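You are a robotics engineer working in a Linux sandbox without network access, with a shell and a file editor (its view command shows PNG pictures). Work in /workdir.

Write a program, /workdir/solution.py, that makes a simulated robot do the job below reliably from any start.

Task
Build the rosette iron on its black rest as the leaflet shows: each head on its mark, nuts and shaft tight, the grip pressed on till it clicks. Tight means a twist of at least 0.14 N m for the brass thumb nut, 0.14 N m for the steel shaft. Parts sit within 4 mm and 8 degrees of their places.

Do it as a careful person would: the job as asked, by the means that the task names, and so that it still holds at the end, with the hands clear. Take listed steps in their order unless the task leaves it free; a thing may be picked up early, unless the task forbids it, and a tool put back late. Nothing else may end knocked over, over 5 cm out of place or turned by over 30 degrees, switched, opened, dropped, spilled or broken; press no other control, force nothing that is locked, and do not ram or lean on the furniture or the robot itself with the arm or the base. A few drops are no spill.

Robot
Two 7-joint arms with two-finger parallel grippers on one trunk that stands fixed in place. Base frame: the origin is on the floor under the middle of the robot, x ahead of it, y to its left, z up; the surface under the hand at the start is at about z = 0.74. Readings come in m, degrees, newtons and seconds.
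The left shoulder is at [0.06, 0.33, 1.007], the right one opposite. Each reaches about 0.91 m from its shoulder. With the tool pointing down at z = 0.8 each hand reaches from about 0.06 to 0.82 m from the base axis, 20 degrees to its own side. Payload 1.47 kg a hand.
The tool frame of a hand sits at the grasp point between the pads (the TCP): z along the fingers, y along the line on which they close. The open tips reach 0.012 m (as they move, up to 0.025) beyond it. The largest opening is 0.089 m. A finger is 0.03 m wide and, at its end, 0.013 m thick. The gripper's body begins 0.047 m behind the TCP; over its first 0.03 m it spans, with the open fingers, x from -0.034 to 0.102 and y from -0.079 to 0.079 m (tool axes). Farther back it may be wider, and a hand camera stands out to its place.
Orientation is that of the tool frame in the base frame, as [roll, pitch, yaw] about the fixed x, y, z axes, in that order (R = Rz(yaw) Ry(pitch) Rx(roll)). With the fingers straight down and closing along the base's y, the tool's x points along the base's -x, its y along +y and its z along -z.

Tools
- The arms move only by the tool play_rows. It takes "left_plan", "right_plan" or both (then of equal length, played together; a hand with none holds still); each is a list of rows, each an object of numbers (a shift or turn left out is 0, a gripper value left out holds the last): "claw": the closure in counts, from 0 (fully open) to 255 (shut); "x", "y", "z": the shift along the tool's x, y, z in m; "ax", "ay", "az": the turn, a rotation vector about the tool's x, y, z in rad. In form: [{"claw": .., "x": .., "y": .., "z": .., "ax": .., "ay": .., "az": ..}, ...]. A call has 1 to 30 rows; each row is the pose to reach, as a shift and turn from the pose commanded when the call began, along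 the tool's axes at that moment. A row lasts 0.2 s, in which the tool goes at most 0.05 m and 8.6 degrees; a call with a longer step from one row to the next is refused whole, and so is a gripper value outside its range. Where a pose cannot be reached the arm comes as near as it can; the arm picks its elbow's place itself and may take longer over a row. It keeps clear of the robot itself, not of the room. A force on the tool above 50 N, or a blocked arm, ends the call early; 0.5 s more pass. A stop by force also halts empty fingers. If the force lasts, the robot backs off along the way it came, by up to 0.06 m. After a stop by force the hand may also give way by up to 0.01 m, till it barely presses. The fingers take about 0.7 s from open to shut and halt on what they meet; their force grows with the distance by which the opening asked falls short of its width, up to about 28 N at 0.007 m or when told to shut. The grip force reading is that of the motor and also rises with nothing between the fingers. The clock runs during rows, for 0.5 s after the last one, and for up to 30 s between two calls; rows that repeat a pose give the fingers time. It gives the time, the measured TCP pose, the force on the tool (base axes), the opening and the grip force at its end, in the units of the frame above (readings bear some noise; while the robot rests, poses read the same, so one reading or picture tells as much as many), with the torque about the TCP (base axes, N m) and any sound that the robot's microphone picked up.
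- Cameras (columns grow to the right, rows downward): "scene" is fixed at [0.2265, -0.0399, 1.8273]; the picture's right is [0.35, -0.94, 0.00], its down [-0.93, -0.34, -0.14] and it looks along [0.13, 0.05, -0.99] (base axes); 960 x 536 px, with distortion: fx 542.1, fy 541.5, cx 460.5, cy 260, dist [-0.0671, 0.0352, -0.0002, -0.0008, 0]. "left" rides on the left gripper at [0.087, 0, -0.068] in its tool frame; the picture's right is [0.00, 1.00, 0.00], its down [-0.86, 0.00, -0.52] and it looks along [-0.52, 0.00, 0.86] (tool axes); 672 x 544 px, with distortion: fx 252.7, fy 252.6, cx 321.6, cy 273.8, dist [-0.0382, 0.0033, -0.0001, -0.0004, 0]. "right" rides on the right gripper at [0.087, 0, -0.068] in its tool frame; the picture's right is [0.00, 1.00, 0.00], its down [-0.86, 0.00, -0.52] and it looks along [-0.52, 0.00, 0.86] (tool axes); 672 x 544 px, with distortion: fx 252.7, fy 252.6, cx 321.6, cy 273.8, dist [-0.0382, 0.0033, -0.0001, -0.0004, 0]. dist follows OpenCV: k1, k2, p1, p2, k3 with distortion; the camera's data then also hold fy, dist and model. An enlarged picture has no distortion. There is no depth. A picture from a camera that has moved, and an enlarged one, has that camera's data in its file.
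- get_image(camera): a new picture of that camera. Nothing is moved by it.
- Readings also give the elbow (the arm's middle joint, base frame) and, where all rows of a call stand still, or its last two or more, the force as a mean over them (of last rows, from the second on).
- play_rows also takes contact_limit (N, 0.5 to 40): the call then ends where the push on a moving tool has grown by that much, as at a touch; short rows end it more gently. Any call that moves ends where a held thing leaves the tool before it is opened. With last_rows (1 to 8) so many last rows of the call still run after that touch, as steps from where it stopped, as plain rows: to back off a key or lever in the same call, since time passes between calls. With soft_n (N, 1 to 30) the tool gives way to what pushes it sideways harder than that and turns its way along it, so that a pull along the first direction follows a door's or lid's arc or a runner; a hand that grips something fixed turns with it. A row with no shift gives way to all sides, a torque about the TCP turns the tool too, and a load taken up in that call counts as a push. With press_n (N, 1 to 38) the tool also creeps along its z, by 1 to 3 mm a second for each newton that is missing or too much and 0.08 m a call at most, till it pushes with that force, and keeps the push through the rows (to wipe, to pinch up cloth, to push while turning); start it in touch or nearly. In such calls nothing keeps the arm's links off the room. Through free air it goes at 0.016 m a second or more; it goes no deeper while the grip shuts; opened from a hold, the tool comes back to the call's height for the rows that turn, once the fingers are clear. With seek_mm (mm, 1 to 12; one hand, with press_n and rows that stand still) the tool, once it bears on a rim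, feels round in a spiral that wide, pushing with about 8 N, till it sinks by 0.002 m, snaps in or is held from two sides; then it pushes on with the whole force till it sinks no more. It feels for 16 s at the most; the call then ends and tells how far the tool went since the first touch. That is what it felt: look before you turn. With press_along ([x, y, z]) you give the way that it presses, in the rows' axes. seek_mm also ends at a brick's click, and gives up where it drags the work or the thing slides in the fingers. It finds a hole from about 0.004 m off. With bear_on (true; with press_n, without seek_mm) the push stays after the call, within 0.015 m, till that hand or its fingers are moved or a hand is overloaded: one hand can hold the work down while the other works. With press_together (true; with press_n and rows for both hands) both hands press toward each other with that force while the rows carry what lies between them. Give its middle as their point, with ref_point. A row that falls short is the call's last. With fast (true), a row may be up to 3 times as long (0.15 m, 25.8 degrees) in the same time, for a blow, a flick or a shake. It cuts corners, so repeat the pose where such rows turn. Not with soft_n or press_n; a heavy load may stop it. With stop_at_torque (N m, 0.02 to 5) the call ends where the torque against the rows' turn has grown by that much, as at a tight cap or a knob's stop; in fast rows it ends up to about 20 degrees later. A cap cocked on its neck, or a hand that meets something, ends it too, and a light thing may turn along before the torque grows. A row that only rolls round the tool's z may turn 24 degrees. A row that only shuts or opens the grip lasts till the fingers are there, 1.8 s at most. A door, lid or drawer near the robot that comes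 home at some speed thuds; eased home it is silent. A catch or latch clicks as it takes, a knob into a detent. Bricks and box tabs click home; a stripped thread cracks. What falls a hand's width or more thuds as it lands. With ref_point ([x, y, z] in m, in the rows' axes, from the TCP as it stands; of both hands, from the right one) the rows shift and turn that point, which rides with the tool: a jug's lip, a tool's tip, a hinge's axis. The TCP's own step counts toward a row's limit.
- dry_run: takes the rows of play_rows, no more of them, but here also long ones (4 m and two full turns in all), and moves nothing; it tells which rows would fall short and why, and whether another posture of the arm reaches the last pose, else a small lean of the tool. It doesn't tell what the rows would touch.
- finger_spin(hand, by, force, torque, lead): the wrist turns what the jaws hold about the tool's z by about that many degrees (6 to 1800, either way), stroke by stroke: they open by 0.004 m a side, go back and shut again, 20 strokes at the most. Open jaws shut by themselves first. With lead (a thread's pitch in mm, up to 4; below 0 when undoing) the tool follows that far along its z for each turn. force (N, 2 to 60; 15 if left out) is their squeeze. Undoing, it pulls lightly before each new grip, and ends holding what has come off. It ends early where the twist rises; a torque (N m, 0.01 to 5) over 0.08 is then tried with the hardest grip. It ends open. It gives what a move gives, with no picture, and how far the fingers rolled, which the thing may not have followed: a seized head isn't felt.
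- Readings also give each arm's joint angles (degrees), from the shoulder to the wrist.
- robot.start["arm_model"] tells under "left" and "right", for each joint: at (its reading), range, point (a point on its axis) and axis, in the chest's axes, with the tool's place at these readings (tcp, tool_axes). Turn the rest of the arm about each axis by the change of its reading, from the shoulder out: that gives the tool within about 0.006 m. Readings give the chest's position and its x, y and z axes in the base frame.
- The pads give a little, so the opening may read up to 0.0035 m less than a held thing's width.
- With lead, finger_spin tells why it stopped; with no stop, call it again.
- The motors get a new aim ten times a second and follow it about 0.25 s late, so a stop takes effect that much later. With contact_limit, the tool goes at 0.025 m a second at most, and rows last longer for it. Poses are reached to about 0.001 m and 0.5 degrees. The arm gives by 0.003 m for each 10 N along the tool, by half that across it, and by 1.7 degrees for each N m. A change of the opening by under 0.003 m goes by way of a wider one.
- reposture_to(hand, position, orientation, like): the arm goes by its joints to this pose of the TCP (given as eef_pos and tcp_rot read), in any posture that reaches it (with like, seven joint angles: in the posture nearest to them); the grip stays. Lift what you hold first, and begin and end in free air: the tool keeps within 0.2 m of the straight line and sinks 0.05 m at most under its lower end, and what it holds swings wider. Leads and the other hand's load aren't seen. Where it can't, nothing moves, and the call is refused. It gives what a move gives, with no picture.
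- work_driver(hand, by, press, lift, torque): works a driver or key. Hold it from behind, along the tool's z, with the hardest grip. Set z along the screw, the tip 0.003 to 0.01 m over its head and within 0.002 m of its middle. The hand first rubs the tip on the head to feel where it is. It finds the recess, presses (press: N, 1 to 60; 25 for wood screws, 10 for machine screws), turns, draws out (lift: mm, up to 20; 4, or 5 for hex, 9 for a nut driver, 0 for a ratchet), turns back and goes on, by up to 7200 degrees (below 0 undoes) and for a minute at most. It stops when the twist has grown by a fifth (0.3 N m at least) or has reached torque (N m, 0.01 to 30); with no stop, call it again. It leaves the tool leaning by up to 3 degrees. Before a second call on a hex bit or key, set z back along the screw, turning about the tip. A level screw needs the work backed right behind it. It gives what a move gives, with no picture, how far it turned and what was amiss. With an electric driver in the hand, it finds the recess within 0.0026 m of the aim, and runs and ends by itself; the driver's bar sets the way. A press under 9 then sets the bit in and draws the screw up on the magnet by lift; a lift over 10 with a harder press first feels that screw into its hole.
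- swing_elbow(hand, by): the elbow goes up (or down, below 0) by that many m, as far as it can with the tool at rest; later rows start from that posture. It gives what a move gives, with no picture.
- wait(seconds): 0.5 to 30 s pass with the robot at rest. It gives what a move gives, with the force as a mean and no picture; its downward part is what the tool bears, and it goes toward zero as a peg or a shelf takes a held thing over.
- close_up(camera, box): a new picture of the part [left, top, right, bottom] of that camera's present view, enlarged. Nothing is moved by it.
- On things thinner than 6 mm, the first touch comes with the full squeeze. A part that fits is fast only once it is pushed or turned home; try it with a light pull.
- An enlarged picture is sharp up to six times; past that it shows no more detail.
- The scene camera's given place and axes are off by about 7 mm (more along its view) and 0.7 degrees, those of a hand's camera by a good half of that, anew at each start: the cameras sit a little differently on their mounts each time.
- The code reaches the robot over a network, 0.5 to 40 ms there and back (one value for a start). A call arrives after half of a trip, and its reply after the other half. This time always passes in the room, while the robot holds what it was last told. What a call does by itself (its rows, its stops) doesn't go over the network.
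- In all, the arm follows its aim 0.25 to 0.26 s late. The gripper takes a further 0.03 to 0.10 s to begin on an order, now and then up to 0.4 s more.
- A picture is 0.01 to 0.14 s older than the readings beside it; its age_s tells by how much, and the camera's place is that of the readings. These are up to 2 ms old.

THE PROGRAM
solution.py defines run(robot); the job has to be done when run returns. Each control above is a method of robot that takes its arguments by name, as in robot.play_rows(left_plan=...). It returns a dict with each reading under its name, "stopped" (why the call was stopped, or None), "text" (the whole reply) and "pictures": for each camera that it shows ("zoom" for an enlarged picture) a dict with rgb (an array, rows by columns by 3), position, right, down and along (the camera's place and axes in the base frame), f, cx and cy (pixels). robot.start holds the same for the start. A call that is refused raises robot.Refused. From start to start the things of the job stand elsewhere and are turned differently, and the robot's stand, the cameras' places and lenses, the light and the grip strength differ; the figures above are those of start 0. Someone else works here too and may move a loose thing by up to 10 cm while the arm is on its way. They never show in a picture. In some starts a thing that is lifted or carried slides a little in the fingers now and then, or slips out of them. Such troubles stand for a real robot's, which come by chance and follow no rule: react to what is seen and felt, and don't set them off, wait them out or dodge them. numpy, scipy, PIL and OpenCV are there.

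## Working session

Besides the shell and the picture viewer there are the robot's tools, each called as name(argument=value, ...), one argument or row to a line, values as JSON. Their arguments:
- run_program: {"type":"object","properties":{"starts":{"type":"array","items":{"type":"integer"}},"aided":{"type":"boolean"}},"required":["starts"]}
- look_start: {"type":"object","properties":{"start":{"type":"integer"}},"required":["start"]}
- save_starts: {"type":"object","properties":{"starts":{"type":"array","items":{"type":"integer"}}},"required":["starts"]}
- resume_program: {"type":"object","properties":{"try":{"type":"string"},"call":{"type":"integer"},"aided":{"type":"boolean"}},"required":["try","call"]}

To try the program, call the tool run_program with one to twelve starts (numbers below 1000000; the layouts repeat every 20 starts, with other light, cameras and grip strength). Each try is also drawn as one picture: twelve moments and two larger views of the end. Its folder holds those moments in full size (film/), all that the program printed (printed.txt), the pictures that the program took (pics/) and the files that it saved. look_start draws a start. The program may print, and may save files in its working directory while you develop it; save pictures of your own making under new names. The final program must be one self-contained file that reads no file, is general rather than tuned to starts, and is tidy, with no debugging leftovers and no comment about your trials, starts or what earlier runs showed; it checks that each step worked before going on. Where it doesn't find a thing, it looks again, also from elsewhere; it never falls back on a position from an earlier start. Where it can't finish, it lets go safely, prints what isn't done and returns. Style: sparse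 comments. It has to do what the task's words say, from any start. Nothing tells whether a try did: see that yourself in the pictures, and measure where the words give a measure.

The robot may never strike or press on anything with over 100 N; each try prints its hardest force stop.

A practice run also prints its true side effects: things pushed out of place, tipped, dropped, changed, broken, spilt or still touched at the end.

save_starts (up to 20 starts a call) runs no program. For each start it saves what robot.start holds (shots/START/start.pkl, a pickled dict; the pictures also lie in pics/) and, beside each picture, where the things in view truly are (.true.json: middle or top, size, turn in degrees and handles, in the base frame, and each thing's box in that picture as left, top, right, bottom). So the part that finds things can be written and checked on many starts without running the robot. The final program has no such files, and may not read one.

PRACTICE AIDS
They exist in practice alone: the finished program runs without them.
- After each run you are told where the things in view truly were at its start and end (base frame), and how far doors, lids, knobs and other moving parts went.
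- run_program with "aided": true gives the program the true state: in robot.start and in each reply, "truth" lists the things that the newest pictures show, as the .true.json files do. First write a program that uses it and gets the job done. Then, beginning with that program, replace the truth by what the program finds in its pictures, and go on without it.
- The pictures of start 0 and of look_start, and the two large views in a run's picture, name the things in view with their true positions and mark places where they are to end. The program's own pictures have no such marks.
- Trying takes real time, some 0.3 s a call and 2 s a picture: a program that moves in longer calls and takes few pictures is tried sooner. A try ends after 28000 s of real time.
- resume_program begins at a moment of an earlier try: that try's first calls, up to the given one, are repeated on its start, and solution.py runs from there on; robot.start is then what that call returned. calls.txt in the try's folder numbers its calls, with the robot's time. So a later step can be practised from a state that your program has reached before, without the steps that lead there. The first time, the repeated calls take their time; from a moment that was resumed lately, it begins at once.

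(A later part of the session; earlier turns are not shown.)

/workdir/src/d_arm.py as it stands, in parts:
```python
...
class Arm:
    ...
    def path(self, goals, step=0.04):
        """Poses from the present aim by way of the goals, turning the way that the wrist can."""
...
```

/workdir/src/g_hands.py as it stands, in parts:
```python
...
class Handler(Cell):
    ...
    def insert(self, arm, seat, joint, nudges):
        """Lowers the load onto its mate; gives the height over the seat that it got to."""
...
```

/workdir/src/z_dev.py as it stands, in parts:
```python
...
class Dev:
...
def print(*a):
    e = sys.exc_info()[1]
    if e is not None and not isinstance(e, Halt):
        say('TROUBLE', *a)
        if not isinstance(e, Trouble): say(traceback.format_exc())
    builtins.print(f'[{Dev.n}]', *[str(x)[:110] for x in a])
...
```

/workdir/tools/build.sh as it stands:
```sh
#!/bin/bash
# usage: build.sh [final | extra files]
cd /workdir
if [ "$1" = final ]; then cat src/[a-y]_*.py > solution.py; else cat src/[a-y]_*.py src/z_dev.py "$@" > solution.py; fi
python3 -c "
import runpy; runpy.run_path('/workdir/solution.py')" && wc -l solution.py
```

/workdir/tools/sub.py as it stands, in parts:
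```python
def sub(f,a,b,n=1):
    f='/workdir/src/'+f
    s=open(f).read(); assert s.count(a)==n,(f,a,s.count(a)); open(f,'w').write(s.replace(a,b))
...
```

```bash
cd /workdir && cat src/h_job.py src/z_dev.py exp/shaft.py exp/slip.py
```

```text
# ---------------------------------------------------------------- the leaflet's steps

SHOULDER, CROSS_TOP, HUB_TOP, GUARD_SEAT, GRIP_SEAT = 0.046, 0.004, 0.018, 0.048, 0.059
NUDGES = [np.zeros((1, 2)), np.vstack([[0, 0], polar(1.3 * MM, np.arange(0, 360, 90) * DEG)]),
          polar(2.2 * MM, np.arange(30, 360, 60) * DEG)]

# heights over the seat: where the part first meets its mate, and between which it has gone on
Joint = namedtuple('Joint', 'entry low high')
JOINTS = {kind: Joint(*np.array(heights) * MM) for kind, heights in {
    **dict.fromkeys(HEADS, (4, -3, 1.8)), 'cross': (20, -3, 2), 'nut': (16, 3.2, 9), 'shaft': (12, 2, 9),
    'guard': (47, -3, 2), 'grip': (43, -3, 20)}.items()}

NUT_PITCH, NUT_TURNS, SHAFT_PITCH, SHAFT_TURNS = 1.0 * MM, 6, 1.25 * MM, 4
PUSH, SNUG, TIGHT = 9, 0.1, 0.2


def kind_of_part(name):
    return name.split()[-1]


class Job(Handler):
    def __init__(self, robot):
        super().__init__(robot)
        self.started, self.fast = set(), set()

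    def mates(self, name):
        return {'cross': HEADS, 'nut': name.split()[:1], 'shaft': ['cross'], 'guard': ['shaft'],
                'grip': ['shaft']}.get(kind_of_part(name), [])

    def seat(self, name, arm):
        """Where a part ends up, from what is known of its mates."""
        kind, mates = kind_of_part(name), [self.bench.built[mate].pose for mate in self.mates(name)]
        if kind in HEADS:
            return arm.rest * SEATS[kind]
        if kind == 'cross':
            studs = np.array([complex(*pose.p[:2]) for pose in mates])
            yaw = np.angle(-((studs - studs.mean()) ** 4).sum()) / 4 / DEG
            return upright([studs.mean().real, studs.mean().imag, POCKETS + SHOULDER], yaw)
        height = {'nut': CROSS_TOP, 'shaft': HUB_TOP, 'guard': HUB_TOP + GUARD_SEAT, 'grip': HUB_TOP + GRIP_SEAT}[kind]
        return upright([*mates[0].out(0.1 * UP * (kind in ('guard', 'grip')))[:2], POCKETS + SHOULDER + height])

    def locate(self, view, name, spread=(1, 1, 0.2, 0.2, 0.2, 2)):
        """Refreshes the pose of a part that is already built in; tells whether it was seen."""
        thing = self.bench.built[name]
        pose, score = fit([view], thing.shape, thing.pose, spread, blurs=(1.0, 0.6, 0.35, 0.22))
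        if score > 0.6 * PARTS[thing.kind].least:
            thing.pose = pose
        return thing.pose is pose

    def nearest_arm(self, thing, seat):
        arm = min(self.arms, key=lambda arm: self.effort(arm, thing, seat))
        self.take_turn(arm)
        return arm

    def sits(self, thing, seat):
        off, joint = seat.inverse() * thing.pose, JOINTS[thing.kind]
        square = thing.kind not in HEADS or abs(wrap(off.yaw, thing.shape.period)) < 4
        upright_enough = off.tilt < (2.5 if thing.shape.period else 8)
        return square and upright_enough and np.hypot(*off.p[:2]) < 3 * MM and joint.low - MM < off.p[2] < joint.high + MM

    def place(self, name):
        """Puts a part onto its mates and sees that it sits there."""
        kind, bench = kind_of_part(name), self.bench
        seat = self.seat(name, self.arms[0])
        there = [thing for thing in bench.loose if thing.kind == kind and thing.covers(seat.p, 3 * MM)]
        if there:
            arm = self.nearest_arm(there[0], seat)
            self.examine(arm, there[0], seat)
            if self.sits(there[0], self.seat(name, arm)):
                bench.loose.remove(there[0])
                bench.built[name] = there[0]
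                return
        arm = self.fetch(kind, seat)
        seat = self.lower(arm, name)
        thing = self.release(arm)
        z = thing.pose.p[2]
        thing.pose, score = fit([arm.look(thing.bounds(5 * MM))], thing.shape, thing.pose, (1.5, 1.5, 0.5, 2, 2, 4))
        if score < 0.6 * PARTS[kind].least or not self.sits(thing, seat):
            bench.loose.append(thing)
            raise Trouble(f'the {kind} does not sit in its place')
        thing.pose = upright([*thing.pose.p[:2], seat.p[2] if thing.shape.period else z], thing.pose.yaw)
        bench.built[name] = thing

    def lower(self, arm, name):
        """Brings the load to its seat and gives the seat; the hand still holds it."""
        kind = arm.load.kind
        joint, mates = JOINTS[kind], self.mates(name)
        for nudges in NUDGES:
            seat = self.placing(arm, self.seat(name, arm))
            things = [self.bench.built[mate] for mate in mates] or [Thing(kind, seat)]
            view = self.present(arm, seat, joint.entry + 0.034, np.vstack([thing.bounds(0) for thing in things]))
            for mate in mates:
                self.locate(view, mate)
            if askew(arm.load.pose) > 32 or abs(arm.gap - PARTS[kind].width * MM) > 5 * MM:
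                raise Trouble(f'the {kind} has shifted in the fingers')
            seat = self.placing(arm, self.seat(name, arm))
            self.arms[0].clicked = self.arms[1].clicked = False
            height = self.insert(arm, seat, joint, nudges)
            if joint.low < height < joint.high:
                return seat
            arm.move(arm.aim.raised(max(joint.entry + 0.01 - height, 0.002)), step=0.02, settle=0)
            if kind == 'nut' and height < joint.low:
                arm.load.pose = arm.load.pose * Pose(UP * arm.load.shape.height, np.diag([1.0, -1, -1]))
                raise Trouble('the nut did not catch the thread; it may be upside down')
        raise Trouble(f'the {kind} did not go on')

    def straddle(self, name, height, width, lean=0, shift=0, orbit=0):
        """Brings an open hand round a built part, the tips about this height over its seat."""
        thing = self.bench.built[name]
        arm = self.nearest_arm(thing, thing.pose)
        thing.failures.append(arm.hand)
        hand = pointing_down([0, 0, 0], 0, lean) * Pose(np.array([shift, 0, 4 * MM - finger_tip(width)]) - arm.jaws)
        opening, seat = width + 0.01, self.seat(name, arm).raised(height + 4 * MM)

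        def make(yaw):
            ends = [seat.spun(yaw - swept) * hand for swept in (0, orbit)]
            roomy = all(arm.spare_reach(self.short_of(tool, thing)) > 0.01 and abs(arm.twist(tool)) < 150 for tool in ends)
            return ends[0] if roomy and arm.posture(ends[1]) is not None else None

        now = split_turn(arm.aim.R)[0]
        options = [(abs(swing) / 200, now + swing) for swing in range(-180, 180, 15)]
        tool = self.choose(arm, options, hand_hull(opening, width), thing, make)
        self.go_near(arm, self.short_of(tool, thing) * Pose([0, 0, -0.012]), opening)
        view = arm.look(np.vstack([self.bench.built[other].bounds(0) for other in (name, *self.mates(name))]))
        for mate in self.mates(name):
            self.locate(view, mate)
        centre = self.seat(name, arm).p + UP * (height + 4 * MM)
        tool = Pose(tool.p + centre - seat.p, tool.R)
        above = self.short_of(tool, thing)
        arm.move(above)
        if arm.touch(tool, 5, 3 * MM) and np.linalg.norm(arm.pose.p - tool.p) > 1.5 * MM:
            arm.move(above, step=0.02)
            raise Trouble(f'the fingers did not get round the {thing.kind}')
        thing.failures.pop()
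        span = (arm.twist(tool) - orbit, arm.twist(tool)) if lean else (-150, 150)
        return arm, Stance(centre, hand.inverse().p, np.round(hand.R.T @ -UP, 9), opening, *span)

    def run_down(self, arm, stance, degrees, pitch):
        strokes = int(np.ceil(degrees / 300))
        for _ in range(strokes):
            if arm.drive(stance, degrees / strokes, 24, PUSH, pitch, SNUG):
                break

    def pull_tight(self, arm, stance, stroke, push):
        """Turns on slowly till the twist is felt, and felt again at once."""
        for limit in [TIGHT] * 3 + [0.85 * TIGHT] * 5:
            if arm.drive(stance, stroke, stroke / 26, push, 0, limit) and arm.drive(stance, 39, 3, push, 0, limit):
                return
        raise Trouble('the thread does not come tight')

    def head_error(self, arm, head):
        """How far a head is turned off its mark, anticlockwise."""
        thing = self.bench.built[head]
        view = arm.look(thing.bounds(3 * MM))
        spun = [thing.pose.spun(yaw) for yaw in range(0, thing.shape.period, 3)]
        starts = scan([view], thing.shape, spun, lattice(np.eye(3), 1, 1, 0))
        pose, score = best_fit([view], thing.shape, starts, (1, 1, 0.2, 0.2, 0.2, 4))
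        if score < 0.2:
            raise Trouble(f'the {head} head is not seen')
        thing.pose = pose
        return wrap(pose.yaw - arm.rest.yaw, thing.shape.period)

    def tighten_nut(self, name):
        """The head tends to turn along, so it is turned back by the loose nut before that is pulled tight."""
        head, nut = name.split()[0], self.bench.built[name]
        arm, stance = self.straddle(name, 4 * MM, PARTS['nut'].width * MM)
        if name not in self.started:
            self.started.add(name)
            self.run_down(arm, stance, 360 * NUT_TURNS - 80, NUT_PITCH)
        for _ in range(4):
            for _ in range(5):
                error = self.head_error(arm, head) - 1.5
                if abs(error) < 1.5:
                    break
                stance = stance._replace(centre=np.r_[self.bench.built[head].pose.p[:2], stance.centre[2]])
                arm.drive(stance, error, max(3, abs(error) / 25))
            self.pull_tight(arm, stance, 108, PUSH)
            if abs(self.head_error(arm, head)) < 4:
                self.fast.add(name)
                break
            arm.drive(stance, -70, 4, PUSH)
        nut.pose = self.seat(name, arm)
        self.withdraw(arm, nut)
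        if name not in self.fast:
            raise Trouble(f'the {head} head does not stay on its mark')

    def tighten_shaft(self, name):
        """Runs it down by the stem, then takes the knurled foot from aslant, where the fingers have more purchase."""
        shaft = self.bench.built[name]
        arm, stance = self.straddle(name, 42 * MM, PARTS['shaft'].width * MM)
        self.run_down(arm, stance, 360 * SHAFT_TURNS + 360, SHAFT_PITCH)
        shaft.pose = self.seat(name, arm)
        self.withdraw(arm, shaft)
        arm, stance = self.straddle(name, 4 * MM, 23 * MM, -36, 7 * MM, 54)
        self.pull_tight(arm, stance, 54, 0)
        self.fast.add(name)
        self.withdraw(arm, shaft)

    def press_grip(self, name):
        """Presses the grip down till it has clicked and is seen at its height."""
        grip = self.bench.built[name]
        arm = self.nearest_arm(grip, grip.pose)
        seat = self.seat(name, arm)
        top = pointing_down(seat.p + UP * (grip.shape.height + finger_tip(0)), split_turn(arm.aim.R)[0])
        self.go_near(arm, top.raised(JOINTS['grip'].high + 0.012))
        arm.grip()
        for force in (12, 22):
            felt = arm.touch(top.raised(-8 * MM), force, MM)
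            height = arm.pose.p[2] - top.p[2]
            if felt and abs(height) < 3 * MM and (any(each.clicked for each in self.arms) or force > 20):
                self.fast.add(name)
                break
        arm.move(top.raised(0.04), step=0.02)
        if name not in self.fast:
            raise Trouble('the grip did not click home')

    def steps(self):
        """(what, method, part, where it is noted once done), in the leaflet's order."""
        built, fast = self.bench.built, self.fast
        steps = [(f'the {kind} head on its mark', self.place, kind, built) for kind in HEADS]
        steps += [('the cross on the studs', self.place, 'cross', built)]
        for head in sorted(HEADS, key=lambda kind: self.spare(self.arms[1], (self.bench.rest * SEATS[kind]).p)):
            steps += [(f'a nut on the {head} head', self.place, f'{head} nut', built),
                      (f'the nut on the {head} head tight', self.tighten_nut, f'{head} nut', fast)]
        return steps + [('the shaft on the cross', self.place, 'shaft', built),
                        ('the shaft tight', self.tighten_shaft, 'shaft', fast),
                        ('the guard on the shaft', self.place, 'guard', built),
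                        ('the grip on the shaft', self.place, 'grip', built),
                        ('the grip pressed home', self.press_grip, 'grip', fast)]

    def recover(self, name):
        """Frees the hands after a trouble, and looks for what has fallen."""
        for arm in self.arms:
            if arm.load:
                load, arm.load = arm.load, None
                arm.grip()
                if arm.gap > 3 * MM:
                    arm.load = load
                    self.set_down(arm, self.bench.rest)
                else:
                    self.after_fall(arm, name, Thing(load.kind, arm.pose * load.pose))

    def after_fall(self, arm, name, thing):
        bench, kind = self.bench, thing.kind
        start, end = arm.trail[0], thing.middle
        if bench.on_rest(end, 0.06):
            view = self.look_over(arm, bench.rest.p, 0.27, split_turn(arm.aim.R)[0])
            seat = upright(self.seat(name, arm).p, thing.pose.yaw)
            rise = JOINTS[kind].entry / 2
            starts = scan([view], thing.shape, [seat.raised(rise)], lattice(np.eye(3), 4, 4, rise / MM + 2))
            self.admit(Search(view, bench), kind, best_fit([view], thing.shape, starts, (3, 3, 3, 4, 4, 6))[0])
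            if 'cross' not in bench.built:
                self.check_heads(arm, view)
            self.take_stock(view, kind)
        if bench.lacks(kind):
            self.look_for(arm, kind, [start + share * (end - start) for share in (0.1, 0.55, 1, 1.4)])

    def check_heads(self, arm, view):
        for kind in [kind for kind in HEADS if kind in self.bench.built]:
            head = self.bench.built[kind]
            if not (self.locate(view, kind, (2, 2, 0.5, 2, 2, 4)) and self.sits(head, self.seat(kind, arm))):
                self.bench.loose.append(self.bench.built.pop(kind))

    def build(self):
        """Works through the steps; gives those that are not done."""
        steps, failures = self.steps(), Counter()
        while todo := [step for step in steps if step[2] not in step[3]]:
            what, method, name, _ = todo[0]
            if failures[what] >= 14:
                break
            try:
                self.recover(name)
                method(name)
            except Exception as trouble:
                print(f'{what}: {trouble}')
                failures[what] += 7 if isinstance(trouble, Lost) else 1
        return [step[0] for step in todo]

    def clear_hands(self):
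        for arm in self.arms:
            for _ in range(2):
                with suppress(Exception):
                    if arm.load:
                        self.set_down(arm, self.bench.rest)
            with suppress(Exception):
                if arm.load:
                    arm.touch(arm.aim.raised(BENCH - arm.aim.p[2]), 3, 4 * MM)
                    self.release(arm)
            for _ in range(2):
                with suppress(Exception):
                    if np.linalg.norm(arm.aim.p - arm.home.p) > 0.01:
                        self.travel(arm, arm.home)


def run(robot):
    job = Job(robot)
    for _ in range(3):
        try:
            job.set_up()
            break
        except Exception as trouble:
            print(f'Looking round: {trouble}')
    else:
        print('Not done: no part of the iron is built.')
        return
    left = job.build()
    job.clear_hands()
    print(f'Not done: {"; ".join(left)}.' if left else 'The iron is built.')


# ================= development only
import pickle, time, traceback, sys
np.set_printoptions(precision=2, suppress=True, linewidth=200)
class Halt(BaseException): pass
class Dev:
    cap = 2200; out = None; views = []; t = 0; truth = []; n = 0
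def say(*a):
    if Dev.out is None: Dev.out = open('trace.txt', 'w')
    print(f'[{Dev.n} {Dev.t:.0f}]', *a, file=Dev.out, flush=True)
def ps(p): return f'{np.round(p.p * 1000, 1)} yaw {p.yaw:.1f} tilt {p.tilt:.1f}'
class Spy:
    def __init__(s, robot): s.r = robot; s.start = robot.start; s.Refused = robot.Refused
    def __getattr__(s, name):
        def f(**kw):
            try: r = getattr(s.r, name)(**kw)
            except s.Refused as e: say('REFUSED', name, str(e)[:300]); raise
            Dev.n += 1; Dev.t = r.get('t', Dev.t)
            if Dev.t > Dev.cap: raise Halt
            if 'truth' in r and r['truth']: Dev.truth = r['truth']
            h = kw.get('hand') or ('left' if 'left_plan' in kw else 'right' if 'right_plan' in kw else None)
            extra = ' | '.join(x for x in r['text'].split('\n') if not x.startswith(('t:', 'left_', 'right_', 'chest', 'left joints', 'right joints', 'stops so', 'truth')))
            if h and name != 'dry_run':
                o = {k: v for k, v in kw.items() if not k.endswith('_plan') and k not in ('hand', 'like', 'position', 'orientation', 'ref_point')}
                say('    ', h[0], name, len(kw.get(h + '_plan', [])), o or '', np.round(np.array(r[h + '_eef_pos']) * 1000, 1), r[h + '_tcp_rot'], 'F', r[h + '_wrist_force'], 'Mz', r[h + '_moment'][2], 'gap', r[h + '_finger_gap'], 'q', np.round(r[h + '_joint angles']).astype(int).tolist(), extra[:330].replace('the force on the tool changed by as much as was asked', 'TOUCH').replace('; the commanded pose now lies on the row\'s line, as far along as the tool', ''))
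            return r
        return f
def hook(cls, name, after=None, before=None):
    old = getattr(cls, name) if isinstance(cls, type) else cls[name]
    def new(*a, **k):
        if before: before(*a, **k)
        r = old(*a, **k)
        if after: after(r, *a, **k)
        return r
    if isinstance(cls, type): setattr(cls, name, new)
    else: cls[name] = new
def truth_of(kind, pose):
    c = pose.out([0, 0, SHAPES[kind].height / 2]); T = [t for t in Dev.truth if kind in t['name']]
    if not T: return ''
    t = min(T, key=lambda t: np.linalg.norm(c - t['centre']))
    return f"ERR {np.round((c - t['centre']) * 1000, 1)} tyaw {wrap(t['yaw'] + 90 - pose.yaw, SHAPES[kind].period or 1e-9):.1f} ttilt {t['tilt']}"
def note_view(v, arm, points):
    v.n = Dev.n
    fr = sys._getframe(2)
    Dev.views.append(dict(n=Dev.n, hand=arm.hand, tag=fr.f_code.co_name, pic={k: x for k, x in v.picture.items() if k != 'rgb'}, tool=(v.tool.p, v.tool.R), gap=v.gap, mount=arm.mount, gain=arm.gain,
        load=arm.load and (arm.load.kind, arm.load.pose.p, arm.load.pose.R), truth=Dev.truth, built={k: (t.kind, t.pose.p, t.pose.R) for k, t in (JOB[0].bench.built if JOB[0].bench else {}).items()},
        loose=[(t.kind, t.pose.p, t.pose.R, t.score) for t in (JOB[0].bench.loose if JOB[0].bench else [])], rest=arm.rest and (arm.rest.p, arm.rest.R)))
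    say('  look', arm.hand, fr.f_code.co_name, 'f', v.f)
    pickle.dump(Dev.views, open('views.pkl', 'wb'))
JOB = []
hook(Arm, 'look', note_view)
hook(Job, '__init__', lambda r, s, robot: JOB.append(s))
hook(globals(), 'calibrate', lambda r, v: say('CAL', r[0][:3] * 1e3, r[0][3:] / DEG, ps(r[1]), 'rms', round(r[2] * 1e3, 3)))
hook(Cell, 'take_stock', lambda r, s, v, lost=None: say('  stock', lost, len(r), ', '.join(f'{t.kind} {t.pose.p[0]:.3f} {t.pose.p[1]:.3f} t{t.pose.tilt:.0f} {t.score:.2f}' for t in s.bench.loose if lost in (None, t.kind))) or lost and say('  LOST', lost, 'truth', [(t['centre'], t['tilt']) for t in Dev.truth if lost in t['name'] and abs(t['centre'][2] - 0.805) > 0.0005], 'known', [(np.round(t.middle, 3).tolist(), round(t.pose.tilt), round(t.score, 2)) for t in s.bench.loose if t.kind == lost]))
hook(Handler, 'measure', lambda r, s, v, t: say('  measure', t.kind, ps(r[0]), f'score {r[1]:.2f}', truth_of(t.kind, r[0])))
hook(Handler, 'pick', lambda r, s, arm, *a: say('  picked', arm.hand, arm.load.kind, ps(arm.load.pose), 'lean', round(180 - arm.aim.tilt)))
hook(Handler, 'release', lambda r, s, arm: say('  released', r.kind, ps(r.pose), 'lean', round(180 - arm.aim.tilt)))
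hook(Handler, 'check_hold', lambda r, s, arm, v: say('  hold', arm.load.kind, ps(arm.load.pose), f'score {arm.load.score:.2f}', truth_of(arm.load.kind, v.tool * arm.load.pose)), lambda s, arm, v: say('  prior', ps(arm.load.pose)))
hook(Handler, 'insert', lambda r, s, arm, seat, *a: say('  inserted', arm.load.kind, round(r * 1e3, 1)), lambda s, arm, seat, *a: say('  insert at', ps(seat)))
hook(Job, 'locate', lambda r, s, v, name, *a: say('  locate', name, r, ps(s.bench.built[name].pose), f'score {match(v, s.bench.built[name].shape, s.bench.built[name].pose):.2f}', truth_of(s.bench.built[name].kind, s.bench.built[name].pose)))
hook(Job, 'sits', lambda r, s, t, seat: say('  sits', r, t.kind, ps(seat.inverse() * t.pose), truth_of(t.kind, t.pose)))
hook(Job, 'head_error', lambda r, s, arm, head: say('  HEAD', head, arm.hand[0], round(r, 1), [(t['yaw']) for t in Dev.truth if np.hypot(*(np.array(t['centre'][:2]) - s.bench.built[head].pose.p[:2])) < 0.012]))
for _m in ('place', 'tighten_nut', 'tighten_shaft', 'press_grip'):
    hook(Job, _m, lambda r, s, name: say('DONE', name, f'cpu {time.process_time():.0f}'), lambda s, name, _m=_m: say('STEP', _m, name))
import builtins
def print(*a):
    e = sys.exc_info()[1]
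    if e is not None and not isinstance(e, Halt):
        say('TROUBLE', *a)
        if not isinstance(e, Trouble): say(traceback.format_exc())
    builtins.print(f'[{Dev.n}]', *[str(x)[:110] for x in a])
_run = run
def run(robot):
    try:
        _run(Spy(robot))
    except Halt:
        print('halted')
    except BaseException:
        say(traceback.format_exc()); raise
    finally:
        print('t', Dev.t, 'calls', Dev.n, 'cpu', round(time.process_time()))

# experiment: how far the shaft turns in each stroke
def _peek(r, arm, stance, degrees, *a):
    if 'shaft' in JOB[0].bench.built and (r or stance.axis[2] != 1):
        arm.look(stance.centre + lattice(np.eye(3), 30, 30, 0, step=0.03))
        say('  SHAFT', degrees, r, [(t['name'][-5:], t['yaw']) for t in Dev.truth if 'shaft' in t['name'] or 'cross' in t['name']])
hook(Arm, 'drive', _peek)
hook(Job, 'straddle', lambda r, s, name, *a: name == 'shaft' and say('  SHAFT start', [(t['name'][-5:], t['yaw']) for t in Dev.truth if 'shaft' in t['name'] or 'cross' in t['name']]))

# experiment: let go of the load on the way now and then
SLIP = dict(p=0.3, rng=None, last=None, kinds=None, most=6, n=0)
_play = Arm.play
def play(self, rows, **options):
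    if SLIP['rng'] is None: SLIP['rng'] = np.random.default_rng(int(abs(self.robot.start['right_eef_pos'][0]) * 1e4 + abs(self.robot.start['left_eef_pos'][1]) * 1e8))
    rng = SLIP['rng']
    if self.load is not None and self.load is not SLIP['last'] and not options and len(rows) > 5:
        SLIP['last'] = self.load; kind = self.load.kind
        first = kind not in SLIP.setdefault('seen', set())
        p = {'nut': 0.25, 'shaft': 0.7, 'grip': 0.7, 'guard': 0.5, 'cross': 0.4}.get(kind, 0.25) if first else 0.06
        if rng.random() < p and SLIP['n'] < SLIP['most']:
            SLIP['seen'].add(kind); SLIP['n'] += 1
            k = int(rng.integers(1, max(2, min(len(rows) - 3, 7))))
            rows = [dict(r) for r in rows[:k + 3]]
            rows[k]['claw'] = claw_for(self.gap + 0.014); rows[k + 2]['claw'] = 255
            say('DROP', kind, 'row', k)
            load, self.load = self.load, None
            _play(self, rows); _play(self, [{'claw': 255}])
            self.load = load; self.take_aim_from_readings()
            raise Trouble(f'the {kind} slipped (made)')
    return _play(self, rows, **options)
Arm.play = play
```

```bash
cd /workdir && tools/build.sh exp/shaft.py
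```

```text
1905 solution.py
```

run_program(
  starts=[25,29],
  aided=true,
)

```text
start 25: the program crashed; ended at 2 s after 1 calls; force stops 0; side effects: none; picture: runs/015_start25/film.png
truly, at the start (base frame, m): star head middle [0.547, 0.169, 0.773], turned -99.0 degrees; heart head middle [0.455, 0.345, 0.778], turned 71.0 degrees; wheel head middle [0.579, 0.404, 0.773], turned -1.0 degrees; flower head middle [0.363, 0.539, 0.773], turned -103.0 degrees; steel cross middle [0.573, 0.057, 0.759], turned -169.0 degrees; copper splash guard middle [0.439, -0.112, 0.753], turned 48.0 degrees; brass thumb nut middle [0.631, -0.275, 0.746], turned 37.0 degrees; brass thumb nut middle [0.576, -0.189, 0.754], turned -19.0 degrees; brass thumb nut middle [0.638, -0.112, 0.746], turned 28.0 degrees; brass thumb nut middle [0.361, -0.052, 0.754], turned -86.0 degrees; steel shaft middle [0.552, -0.103, 0.799], turned -91.0 degrees; wooden grip middle [0.266, 0.006, 0.782], turned 81.0 degrees; green drying board middle [0.452, -0.114, 0.759], turned -91.0 degrees; green silicone mat middle [0.404, 0.353, 0.742], turned -85.0 degrees; black iron rest middle [0.4, 0.14, 0.746], turned -90.0 degrees; yellow mould pin middle [0.496, -0.355, 0.78], turned -90.0 degrees
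truly, at the end (base frame, m): star head middle [0.547, 0.169, 0.773], turned -99.0 degrees; heart head middle [0.455, 0.345, 0.778], turned 71.0 degrees; wheel head middle [0.579, 0.404, 0.773], turned -1.0 degrees; flower head middle [0.363, 0.539, 0.773], turned -103.0 degrees; steel cross middle [0.573, 0.057, 0.759], turned -169.0 degrees; copper splash guard middle [0.439, -0.112, 0.753], turned 48.0 degrees; brass thumb nut middle [0.631, -0.275, 0.746], turned 37.0 degrees; brass thumb nut middle [0.576, -0.189, 0.754], turned -19.0 degrees; brass thumb nut middle [0.638, -0.112, 0.746], turned 28.0 degrees; brass thumb nut middle [0.361, -0.052, 0.754], turned -86.0 degrees; steel shaft middle [0.552, -0.103, 0.799], turned -91.0 degrees; wooden grip middle [0.266, 0.006, 0.782], turned 81.0 degrees; green drying board middle [0.452, -0.114, 0.759], turned -91.0 degrees; green silicone mat middle [0.404, 0.353, 0.742], turned -85.0 degrees; yellow mould pin middle [0.496, -0.355, 0.78], turned -90.0 degrees; black iron rest middle [0.4, 0.14, 0.746], turned -90.0 degrees
^^^^^^^^^^^^^^^^^^^^^^^^^^^^^^^^^^^^^^^^^^^^^^^^^^^^^^^^^^^^^^^^^^^^^^^^^^^^^^^^^^^^^^^^^^^^^^^^^^^^^^^^^^^^^^^^^^^^^^^^^^^^^^^^^^^^^^^^^^^^^^^^^^^^^^^^^^^^^^^^^^^^^^^^^^^^^^^^^^^^^^^^^^^^^^^^^^^^^^^^^^^^^^^^^^^^^^^^^^^^^^^^^^^^^^^^^^^^^^^^^^^^^^^^^^^^^^^^^^^^^^^^^^^^^^^^^^^^^^^^^^^^^^^^^^^^^^^^^^^^^^^^^^^^^^^^^^^^^^^^^^^^^^^^^^^^^^^^^^^^^^^^^^^^^^^^^^^^^^^^^^
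  File "solution.py", line 1826, in say
    print(f'[{Dev.n} {Dev.t:.0f}]', *a, file=Dev.out, flush=True)
    ~~~~~^^^^^^^^^^^^^^^^^^^^^^^^^^^^^^^^^^^^^^^^^^^^^^^^^^^^^^^^
TypeError: print() got an unexpected keyword argument 'file'

During handling of the above exception, another exception occurred:

Traceback (most recent call last):
  File "solution.py", line 1891, in run
    _run(Spy(robot))
    ~~~~^^^^^^^^^^^^
  File "solution.py", line 1809, in run
    print(f'Looking round: {trouble}')
    ~~~~~^^^^^^^^^^^^^^^^^^^^^^^^^^^^^
  File "solution.py", line 1885, in print
    say('TROUBLE', *a)
    ~~~^^^^^^^^^^^^^^^
  File "solution.py", line 1826, in say
    print(f'[{Dev.n} {Dev.t:.0f}]', *a, file=Dev.out, flush=True)
    ~~~~~^^^^^^^^^^^^^^^^^^^^^^^^^^^^^^^^^^^^^^^^^^^^^^^^^^^^^^^^
TypeError: print() got an unexpected keyword argument 'file'

During handling of the above exception, another exception occurred:

Traceback (most recent call last):
  File "solution.py", line 1895, in run
    say(traceback.format_exc()); raise
    ~~~^^^^^^^^^^^^^^^^^^^^^^^^
  File "solution.py", line 1826, in say
    print(f'[{Dev.n} {Dev.t:.0f}]', *a, file=Dev.out, flush=True)
    ~~~~~^^^^^^^^^^^^^^^^^^^^^^^^^^^^^^^^^^^^^^^^^^^^^^^^^^^^^^^^
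TypeError: print() got an unexpected keyword argument 'file'

During handling of the above exception, another exception occurred:

Traceback (most recent call last):
  File "solution.py", line 1897, in run
    print('t', Dev.t, 'calls', Dev.n, 'cpu', round(time.process_time()))
    ~~~~~^^^^^^^^^^^^^^^^^^^^^^^^^^^^^^^^^^^^^^^^^^^^^^^^^^^^^^^^^^^^^^^
  File "solution.py", line 1885, in print
    say('TROUBLE', *a)
    ~~~^^^^^^^^^^^^^^^
  File "solution.py", line 1826, in say
    print(f'[{Dev.n} {Dev.t:.0f}]', *a, file=Dev.out, flush=True)
    ~~~~~^^^^^^^^^^^^^^^^^^^^^^^^^^^^^^^^^^^^^^^^^^^^^^^^^^^^^^^^
TypeError: print() got an unexpected keyword argument 'file'

start 29: the program crashed; ended at 6 s after 1 calls; force stops 0; side effects: none; picture: runs/015_start29/film.png
truly, at the start (base frame, m): star head middle [0.654, 0.317, 0.773], turned -98.0 degrees; heart head middle [0.67, 0.419, 0.773], turned -102.0 degrees; wheel head middle [0.492, 0.493, 0.773], turned -102.0 degrees; flower head middle [0.438, 0.221, 0.777], turned 103.0 degrees; steel cross middle [0.514, -0.081, 0.763], turned -17.0 degrees; copper splash guard middle [0.389, -0.235, 0.752], turned 169.0 degrees; brass thumb nut middle [0.391, 0.004, 0.746], turned 13.0 degrees; brass thumb nut middle [0.489, -0.324, 0.746], turned -118.0 degrees; brass thumb nut middle [0.721, -0.153, 0.746], turned 88.0 degrees; brass thumb nut middle [0.735, -0.243, 0.746], turned -17.0 degrees; steel shaft middle [0.635, -0.143, 0.799], turned -90.0 degrees; wooden grip middle [0.633, 0.176, 0.782], turned 11.0 degrees; green silicone mat middle [0.51, 0.325, 0.742], turned -90.0 degrees; black iron rest middle [0.5, 0.09, 0.746], turned -90.0 degrees; green drying board middle [0.535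, -0.155, 0.759], turned -90.0 degrees
truly, at the end (base frame, m): star head middle [0.654, 0.317, 0.773], turned -98.0 degrees; heart head middle [0.67, 0.419, 0.773], turned -102.0 degrees; wheel head middle [0.492, 0.493, 0.773], turned -102.0 degrees; flower head middle [0.438, 0.221, 0.777], turned 103.0 degrees; steel cross middle [0.514, -0.081, 0.763], turned -17.0 degrees; copper splash guard middle [0.389, -0.235, 0.752], turned 169.0 degrees; brass thumb nut middle [0.391, 0.004, 0.746], turned 13.0 degrees; brass thumb nut middle [0.489, -0.324, 0.746], turned -118.0 degrees; brass thumb nut middle [0.721, -0.153, 0.746], turned 88.0 degrees; brass thumb nut middle [0.735, -0.243, 0.746], turned -17.0 degrees; steel shaft middle [0.635, -0.143, 0.799], turned -90.0 degrees; wooden grip middle [0.633, 0.176, 0.782], turned 11.0 degrees; green silicone mat middle [0.51, 0.325, 0.742], turned -90.0 degrees; green drying board middle [0.535, -0.155, 0.759], turned -90.0 degrees; black iron rest middle [0.5, 0.09, 0.746], turned -90.0 degrees
^^^^^^^^^^^^^^^^^^^^^^^^^^^^^^^^^^^^^^^^^^^^^^^^^^^^^^^^^^^^^^^^^^^^^^^^^^^^^^^^^^^^^^^^^^^^^^^^^^^^^^^^^^^^^^^^^^^^^^^^^^^^^^^^^^^^^^^^^^^^^^^^^^^^^^^^^^^^^^^^^^^^^^^^^^^^^^^^^^^^^^^^^^^^^^^^^^^^^^^^^^^^^^^^^^^^^^^^^^^^^^^^^^^^^^^^^^^^^^^^^^^^^^^^^^^^^^^^^^^^^^^^^^^^^^^^^^^^^^^^^^^^^^^^^^^^^^^^^^^^^^^^^^^^^^^^^^^^^^^^^^^^^^^^^^^^^^^^^^^^^^^^^^^^^^^^^^^^^^^^^^
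  File "solution.py", line 1826, in say
    print(f'[{Dev.n} {Dev.t:.0f}]', *a, file=Dev.out, flush=True)
    ~~~~~^^^^^^^^^^^^^^^^^^^^^^^^^^^^^^^^^^^^^^^^^^^^^^^^^^^^^^^^
TypeError: print() got an unexpected keyword argument 'file'

During handling of the above exception, another exception occurred:

Traceback (most recent call last):
  File "solution.py", line 1891, in run
    _run(Spy(robot))
    ~~~~^^^^^^^^^^^^
  File "solution.py", line 1809, in run
    print(f'Looking round: {trouble}')
    ~~~~~^^^^^^^^^^^^^^^^^^^^^^^^^^^^^
  File "solution.py", line 1885, in print
    say('TROUBLE', *a)
    ~~~^^^^^^^^^^^^^^^
  File "solution.py", line 1826, in say
    print(f'[{Dev.n} {Dev.t:.0f}]', *a, file=Dev.out, flush=True)
    ~~~~~^^^^^^^^^^^^^^^^^^^^^^^^^^^^^^^^^^^^^^^^^^^^^^^^^^^^^^^^
TypeError: print() got an unexpected keyword argument 'file'

During handling of the above exception, another exception occurred:

Traceback (most recent call last):
  File "solution.py", line 1895, in run
    say(traceback.format_exc()); raise
    ~~~^^^^^^^^^^^^^^^^^^^^^^^^
  File "solution.py", line 1826, in say
    print(f'[{Dev.n} {Dev.t:.0f}]', *a, file=Dev.out, flush=True)
    ~~~~~^^^^^^^^^^^^^^^^^^^^^^^^^^^^^^^^^^^^^^^^^^^^^^^^^^^^^^^^
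TypeError: print() got an unexpected keyword argument 'file'

During handling of the above exception, another exception occurred:

Traceback (most recent call last):
  File "solution.py", line 1897, in run
    print('t', Dev.t, 'calls', Dev.n, 'cpu', round(time.process_time()))
    ~~~~~^^^^^^^^^^^^^^^^^^^^^^^^^^^^^^^^^^^^^^^^^^^^^^^^^^^^^^^^^^^^^^^
  File "solution.py", line 1885, in print
    say('TROUBLE', *a)
    ~~~^^^^^^^^^^^^^^^
  File "solution.py", line 1826, in say
    print(f'[{Dev.n} {Dev.t:.0f}]', *a, file=Dev.out, flush=True)
    ~~~~~^^^^^^^^^^^^^^^^^^^^^^^^^^^^^^^^^^^^^^^^^^^^^^^^^^^^^^^^
TypeError: print() got an unexpected keyword argument 'file'
```

```bash
cd /workdir && python3 - <<'E'
import sys; sys.path.insert(0,'tools')
from sub import *
sub('src/z_dev.py', "    print(f'[{Dev.n} {Dev.t:.0f}]', *a, file=Dev.out, flush=True)", "    builtins.print(f'[{Dev.n} {Dev.t:.0f}]', *a, file=Dev.out, flush=True)")
sub('src/z_dev.py', "import pickle, time, traceback, sys", "import pickle, time, traceback, sys, builtins")
E
tools/build.sh exp/shaft.py; cat tools/sub.py tools/tr.sh tools/ev.sh tools/lv.py tools/ja.py
```

```text
1905 solution.py
def sub(f,a,b,n=1):
    f='/workdir/src/'+f
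    s=open(f).read(); assert s.count(a)==n,(f,a,s.count(a)); open(f,'w').write(s.replace(a,b))
def between(f,a,b,new):
    f='/workdir/src/'+f
    s=open(f).read(); i=s.index(a); j=s.index(b,i) if b else len(s); open(f,'w').write(s[:i]+new+s[j:])
#!/bin/bash
# tr.sh run from to [width]
awk -v a=$2 -v b=$3 '{n=substr($1,2)+0; if(n>=a&&n<=b)print}' /workdir/runs/$1/trace.txt | grep -v "  look \(left\|right\)" | sed 's/; the commanded pose is now the measured one//; s/play_rows//; s/contact_limit/cl/; s/stopped in row/stop/; s/(left hand)//; s/(right hand)//; s/   */ /g' | cut -c1-${4:-210}
#!/bin/bash
# ev.sh run from to : events only
/workdir/tools/tr.sh $1 $2 $3 400 | grep -v "^\[[0-9 ]*\] [lr] " | grep -v " prior \| stock \|insert at" | cut -c1-${4:-170}
import sys; sys.path.insert(0,'/workdir/tools')
from dv import *
import pickle,glob
from PIL import Image
def views(run,tags=None,ns=None):
    r='/workdir/runs/'+run
    V=pickle.load(open(r+'/views.pkl','rb')); P=sorted(glob.glob(r+'/pics/*zoom.png'),key=lambda f:int(f.split('/')[-1].split('_')[0]))
    for v,f in zip(V,P):
        if (tags is None or v['tag'] in tags) and (ns is None or v['n'] in ns):
            pic=dict(v['pic'],rgb=np.array(Image.open(f).convert('RGB')))
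            w=View(pic,v['mount'],v['gain'],Pose(*v['tool']),v['gap']); w.d=v; w.file=f
            yield w
def save(ims,cols,name='/workdir/v/m.png',sc=1):
    H=max(i.shape[0] for i in ims);W=max(i.shape[1] for i in ims); rows=-(-len(ims)//cols)
    M=np.zeros((rows*H,cols*W,3),np.uint8)
    for k,im in enumerate(ims): M[k//cols*H:k//cols*H+im.shape[0],k%cols*W:k%cols*W+im.shape[1]]=im
    if sc!=1: M=cv2.resize(M,None,fx=sc,fy=sc,interpolation=cv2.INTER_AREA)
    Image.fromarray(M).save(name)
import sys,time; sys.path.insert(0,'/workdir/tools')
from lv import *
class R: pass
def job_at(run,n):
    s=int(run.split('start')[1]); r=R(); r.start=pickle.load(open(f'/workdir/shots/{s%20}/start.pkl','rb')); j=Job(r)
    V=pickle.load(open(f'/workdir/runs/{run}/views.pkl','rb')); V=[v for v in V if v['n']<=n]
    rest=Pose(*[v for v in V if v['rest']][-1]['rest']); j.bench=Bench(rest)
    for arm,away in zip(j.arms,(0.34,-0.48)):
        arm.home=pointing_down([0.42,rest.p[1]+away,1.04],0); arm.wall=j.bench.high[1]-5*MM; arm.aim=arm.home; arm.rest=rest
    for w in views(run,['look_over'],[v['n'] for v in V]): j.bench.note_ground(Search(w,j.bench.low,j.bench.high))
    v=V[-1]; j.last=v
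    j.bench.loose=[Thing(k,Pose(p,R_),s) for k,p,R_,s in v['loose']]
    j.bench.built={k:Thing(a,Pose(p,R_)) for k,(a,p,R_) in v['built'].items()}
    for a in j.arms:
        if a.hand==v['hand']: a.aim=Pose(*v['tool'])
    return j
def hmap(j,name='/workdir/v/m.png'):
    H=j.bench.heights(); im=cv2.applyColorMap(np.uint8(np.clip(np.sqrt(np.maximum(H-BENCH,0)/0.15),0,1)*255),cv2.COLORMAP_JET)[...,::-1]
    im=np.ascontiguousarray(im.transpose(1,0,2)[::-1,::-1]); Image.fromarray(im).resize((im.shape[1]*3//2,im.shape[0]*3//2),0).save(name)Traceback (most recent call last):
  File "<stdin>", line 3, in <module>
  File "/workdir/tools/sub.py", line 3, in sub
    s=open(f).read(); assert s.count(a)==n,(f,a,s.count(a)); open(f,'w').write(s.replace(a,b))
      ~~~~^^^
FileNotFoundError: [Errno 2] No such file or directory: '/workdir/src/src/z_dev.py'
```

run_program(
  starts=[25,29],
  aided=true,
)

```text
start 25: the program crashed; ended at 2 s after 1 calls; force stops 0; side effects: none; picture: runs/016_start25/film.png
truly, at the start (base frame, m): star head middle [0.547, 0.169, 0.773], turned -99.0 degrees; heart head middle [0.455, 0.345, 0.778], turned 71.0 degrees; wheel head middle [0.579, 0.404, 0.773], turned -1.0 degrees; flower head middle [0.363, 0.539, 0.773], turned -103.0 degrees; steel cross middle [0.573, 0.057, 0.759], turned -169.0 degrees; copper splash guard middle [0.439, -0.112, 0.753], turned 48.0 degrees; brass thumb nut middle [0.631, -0.275, 0.746], turned 37.0 degrees; brass thumb nut middle [0.576, -0.189, 0.754], turned -19.0 degrees; brass thumb nut middle [0.638, -0.112, 0.746], turned 28.0 degrees; brass thumb nut middle [0.361, -0.052, 0.754], turned -86.0 degrees; steel shaft middle [0.552, -0.103, 0.799], turned -91.0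 degrees; wooden grip middle [0.266, 0.006, 0.782], turned 81.0 degrees; green drying board middle [0.452, -0.114, 0.759], turned -91.0 degrees; green silicone mat middle [0.404, 0.353, 0.742], turned -85.0 degrees; black iron rest middle [0.4, 0.14, 0.746], turned -90.0 degrees; yellow mould pin middle [0.496, -0.355, 0.78], turned -90.0 degrees
truly, at the end (base frame, m): star head middle [0.547, 0.169, 0.773], turned -99.0 degrees; heart head middle [0.455, 0.345, 0.778], turned 71.0 degrees; wheel head middle [0.579, 0.404, 0.773], turned -1.0 degrees; flower head middle [0.363, 0.539, 0.773], turned -103.0 degrees; steel cross middle [0.573, 0.057, 0.759], turned -169.0 degrees; copper splash guard middle [0.439, -0.112, 0.753], turned 48.0 degrees; brass thumb nut middle [0.631, -0.275, 0.746], turned 37.0 degrees; brass thumb nut middle [0.576, -0.189, 0.754], turned -19.0 degrees; brass thumb nut middle [0.638, -0.112, 0.746], turned 28.0 degrees; brass thumb nut middle [0.361, -0.052, 0.754], turned -86.0 degrees; steel shaft middle [0.552, -0.103, 0.799], turned -91.0 degrees; wooden grip middle [0.266, 0.006, 0.782], turned 81.0 degrees; green drying board middle [0.452, -0.114, 0.759], turned -91.0 degrees; green silicone mat middle [0.404, 0.353, 0.742], turned -85.0 degrees; yellow mould pin middle [0.496, -0.355, 0.78], turned -90.0 degrees; black iron rest middle [0.4, 0.14, 0.746], turned -90.0 degrees
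^^^^^^^^^^^^^^^^^^^^^^^^^^^^^^^^^^^^^^^^^^^^^^^^^^^^^^^^^^^^^^^^^^^^^^^^^^^^^^^^^^^^^^^^^^^^^^^^^^^^^^^^^^^^^^^^^^^^^^^^^^^^^^^^^^^^^^^^^^^^^^^^^^^^^^^^^^^^^^^^^^^^^^^^^^^^^^^^^^^^^^^^^^^^^^^^^^^^^^^^^^^^^^^^^^^^^^^^^^^^^^^^^^^^^^^^^^^^^^^^^^^^^^^^^^^^^^^^^^^^^^^^^^^^^^^^^^^^^^^^^^^^^^^^^^^^^^^^^^^^^^^^^^^^^^^^^^^^^^^^^^^^^^^^^^^^^^^^^^^^^^^^^^^^^^^^^^^^^^^^^^
  File "solution.py", line 1826, in say
    print(f'[{Dev.n} {Dev.t:.0f}]', *a, file=Dev.out, flush=True)
    ~~~~~^^^^^^^^^^^^^^^^^^^^^^^^^^^^^^^^^^^^^^^^^^^^^^^^^^^^^^^^
TypeError: print() got an unexpected keyword argument 'file'

During handling of the above exception, another exception occurred:

Traceback (most recent call last):
  File "solution.py", line 1891, in run
    _run(Spy(robot))
    ~~~~^^^^^^^^^^^^
  File "solution.py", line 1809, in run
    print(f'Looking round: {trouble}')
    ~~~~~^^^^^^^^^^^^^^^^^^^^^^^^^^^^^
  File "solution.py", line 1885, in print
    say('TROUBLE', *a)
    ~~~^^^^^^^^^^^^^^^
  File "solution.py", line 1826, in say
    print(f'[{Dev.n} {Dev.t:.0f}]', *a, file=Dev.out, flush=True)
    ~~~~~^^^^^^^^^^^^^^^^^^^^^^^^^^^^^^^^^^^^^^^^^^^^^^^^^^^^^^^^
TypeError: print() got an unexpected keyword argument 'file'

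During handling of the above exception, another exception occurred:

Traceback (most recent call last):
  File "solution.py", line 1895, in run
    say(traceback.format_exc()); raise
    ~~~^^^^^^^^^^^^^^^^^^^^^^^^
  File "solution.py", line 1826, in say
    print(f'[{Dev.n} {Dev.t:.0f}]', *a, file=Dev.out, flush=True)
    ~~~~~^^^^^^^^^^^^^^^^^^^^^^^^^^^^^^^^^^^^^^^^^^^^^^^^^^^^^^^^
TypeError: print() got an unexpected keyword argument 'file'

During handling of the above exception, another exception occurred:

Traceback (most recent call last):
  File "solution.py", line 1897, in run
    print('t', Dev.t, 'calls', Dev.n, 'cpu', round(time.process_time()))
    ~~~~~^^^^^^^^^^^^^^^^^^^^^^^^^^^^^^^^^^^^^^^^^^^^^^^^^^^^^^^^^^^^^^^
  File "solution.py", line 1885, in print
    say('TROUBLE', *a)
    ~~~^^^^^^^^^^^^^^^
  File "solution.py", line 1826, in say
    print(f'[{Dev.n} {Dev.t:.0f}]', *a, file=Dev.out, flush=True)
    ~~~~~^^^^^^^^^^^^^^^^^^^^^^^^^^^^^^^^^^^^^^^^^^^^^^^^^^^^^^^^
TypeError: print() got an unexpected keyword argument 'file'

start 29: the program crashed; ended at 6 s after 1 calls; force stops 0; side effects: none; picture: runs/016_start29/film.png
truly, at the start (base frame, m): star head middle [0.654, 0.317, 0.773], turned -98.0 degrees; heart head middle [0.67, 0.419, 0.773], turned -102.0 degrees; wheel head middle [0.492, 0.493, 0.773], turned -102.0 degrees; flower head middle [0.438, 0.221, 0.777], turned 103.0 degrees; steel cross middle [0.514, -0.081, 0.763], turned -17.0 degrees; copper splash guard middle [0.389, -0.235, 0.752], turned 169.0 degrees; brass thumb nut middle [0.391, 0.004, 0.746], turned 13.0 degrees; brass thumb nut middle [0.489, -0.324, 0.746], turned -118.0 degrees; brass thumb nut middle [0.721, -0.153, 0.746],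 turned 88.0 degrees; brass thumb nut middle [0.735, -0.243, 0.746], turned -17.0 degrees; steel shaft middle [0.635, -0.143, 0.799], turned -90.0 degrees; wooden grip middle [0.633, 0.176, 0.782], turned 11.0 degrees; green silicone mat middle [0.51, 0.325, 0.742], turned -90.0 degrees; black iron rest middle [0.5, 0.09, 0.746], turned -90.0 degrees; green drying board middle [0.535, -0.155, 0.759], turned -90.0 degrees
truly, at the end (base frame, m): star head middle [0.654, 0.317, 0.773], turned -98.0 degrees; heart head middle [0.67, 0.419, 0.773], turned -102.0 degrees; wheel head middle [0.492, 0.493, 0.773], turned -102.0 degrees; flower head middle [0.438, 0.221, 0.777], turned 103.0 degrees; steel cross middle [0.514, -0.081, 0.763], turned -17.0 degrees; copper splash guard middle [0.389, -0.235, 0.752], turned 169.0 degrees; brass thumb nut middle [0.391, 0.004, 0.746], turned 13.0 degrees; brass thumb nut middle [0.489, -0.324, 0.746], turned -118.0 degrees; brass thumb nut middle [0.721, -0.153, 0.746], turned 88.0 degrees; brass thumb nut middle [0.735, -0.243, 0.746], turned -17.0 degrees; steel shaft middle [0.635, -0.143, 0.799], turned -90.0 degrees; wooden grip middle [0.633, 0.176, 0.782], turned 11.0 degrees; green silicone mat middle [0.51, 0.325, 0.742], turned -90.0 degrees; green drying board middle [0.535, -0.155, 0.759], turned -90.0 degrees; black iron rest middle [0.5, 0.09, 0.746], turned -90.0 degrees
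^^^^^^^^^^^^^^^^^^^^^^^^^^^^^^^^^^^^^^^^^^^^^^^^^^^^^^^^^^^^^^^^^^^^^^^^^^^^^^^^^^^^^^^^^^^^^^^^^^^^^^^^^^^^^^^^^^^^^^^^^^^^^^^^^^^^^^^^^^^^^^^^^^^^^^^^^^^^^^^^^^^^^^^^^^^^^^^^^^^^^^^^^^^^^^^^^^^^^^^^^^^^^^^^^^^^^^^^^^^^^^^^^^^^^^^^^^^^^^^^^^^^^^^^^^^^^^^^^^^^^^^^^^^^^^^^^^^^^^^^^^^^^^^^^^^^^^^^^^^^^^^^^^^^^^^^^^^^^^^^^^^^^^^^^^^^^^^^^^^^^^^^^^^^^^^^^^^^^^^^^^
  File "solution.py", line 1826, in say
    print(f'[{Dev.n} {Dev.t:.0f}]', *a, file=Dev.out, flush=True)
    ~~~~~^^^^^^^^^^^^^^^^^^^^^^^^^^^^^^^^^^^^^^^^^^^^^^^^^^^^^^^^
TypeError: print() got an unexpected keyword argument 'file'

During handling of the above exception, another exception occurred:

Traceback (most recent call last):
  File "solution.py", line 1891, in run
    _run(Spy(robot))
    ~~~~^^^^^^^^^^^^
  File "solution.py", line 1809, in run
    print(f'Looking round: {trouble}')
    ~~~~~^^^^^^^^^^^^^^^^^^^^^^^^^^^^^
  File "solution.py", line 1885, in print
    say('TROUBLE', *a)
    ~~~^^^^^^^^^^^^^^^
  File "solution.py", line 1826, in say
    print(f'[{Dev.n} {Dev.t:.0f}]', *a, file=Dev.out, flush=True)
    ~~~~~^^^^^^^^^^^^^^^^^^^^^^^^^^^^^^^^^^^^^^^^^^^^^^^^^^^^^^^^
TypeError: print() got an unexpected keyword argument 'file'

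During handling of the above exception, another exception occurred:

Traceback (most recent call last):
  File "solution.py", line 1895, in run
    say(traceback.format_exc()); raise
    ~~~^^^^^^^^^^^^^^^^^^^^^^^^
  File "solution.py", line 1826, in say
    print(f'[{Dev.n} {Dev.t:.0f}]', *a, file=Dev.out, flush=True)
    ~~~~~^^^^^^^^^^^^^^^^^^^^^^^^^^^^^^^^^^^^^^^^^^^^^^^^^^^^^^^^
TypeError: print() got an unexpected keyword argument 'file'

During handling of the above exception, another exception occurred:

Traceback (most recent call last):
  File "solution.py", line 1897, in run
    print('t', Dev.t, 'calls', Dev.n, 'cpu', round(time.process_time()))
    ~~~~~^^^^^^^^^^^^^^^^^^^^^^^^^^^^^^^^^^^^^^^^^^^^^^^^^^^^^^^^^^^^^^^
  File "solution.py", line 1885, in print
    say('TROUBLE', *a)
    ~~~^^^^^^^^^^^^^^^
  File "solution.py", line 1826, in say
    print(f'[{Dev.n} {Dev.t:.0f}]', *a, file=Dev.out, flush=True)
    ~~~~~^^^^^^^^^^^^^^^^^^^^^^^^^^^^^^^^^^^^^^^^^^^^^^^^^^^^^^^^
TypeError: print() got an unexpected keyword argument 'file'
```

```bash
cd /workdir && python3 - <<'E'
import sys; sys.path.insert(0,'tools')
from sub import *
sub('z_dev.py', "    print(f'[{Dev.n} {Dev.t:.0f}]', *a, file=Dev.out, flush=True)", "    builtins.print(f'[{Dev.n} {Dev.t:.0f}]', *a, file=Dev.out, flush=True)")
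sub('z_dev.py', "import pickle, time, traceback, sys", "import pickle, time, traceback, sys, builtins")
E
sed -i 's/Search(w,j.bench.low,j.bench.high)/Search(w,j.bench)/' tools/ja.py
tools/build.sh exp/shaft.py; grep -n "builtins" solution.py; rm -rf runs/015_* runs/016_*; df -h /workdir | tail -1; python3 -m pyflakes solution.py 2>&1 | head
```

```text
1905 solution.py
1819:import pickle, time, traceback, sys, builtins
1826:    builtins.print(f'[{Dev.n} {Dev.t:.0f}]', *a, file=Dev.out, flush=True)
1881:import builtins
1887:    builtins.print(f'[{Dev.n}]', *[str(x)[:110] for x in a])
/dev/vda        252G  3.2G   78G   4% /
python3.13: No module named pyflakes
```

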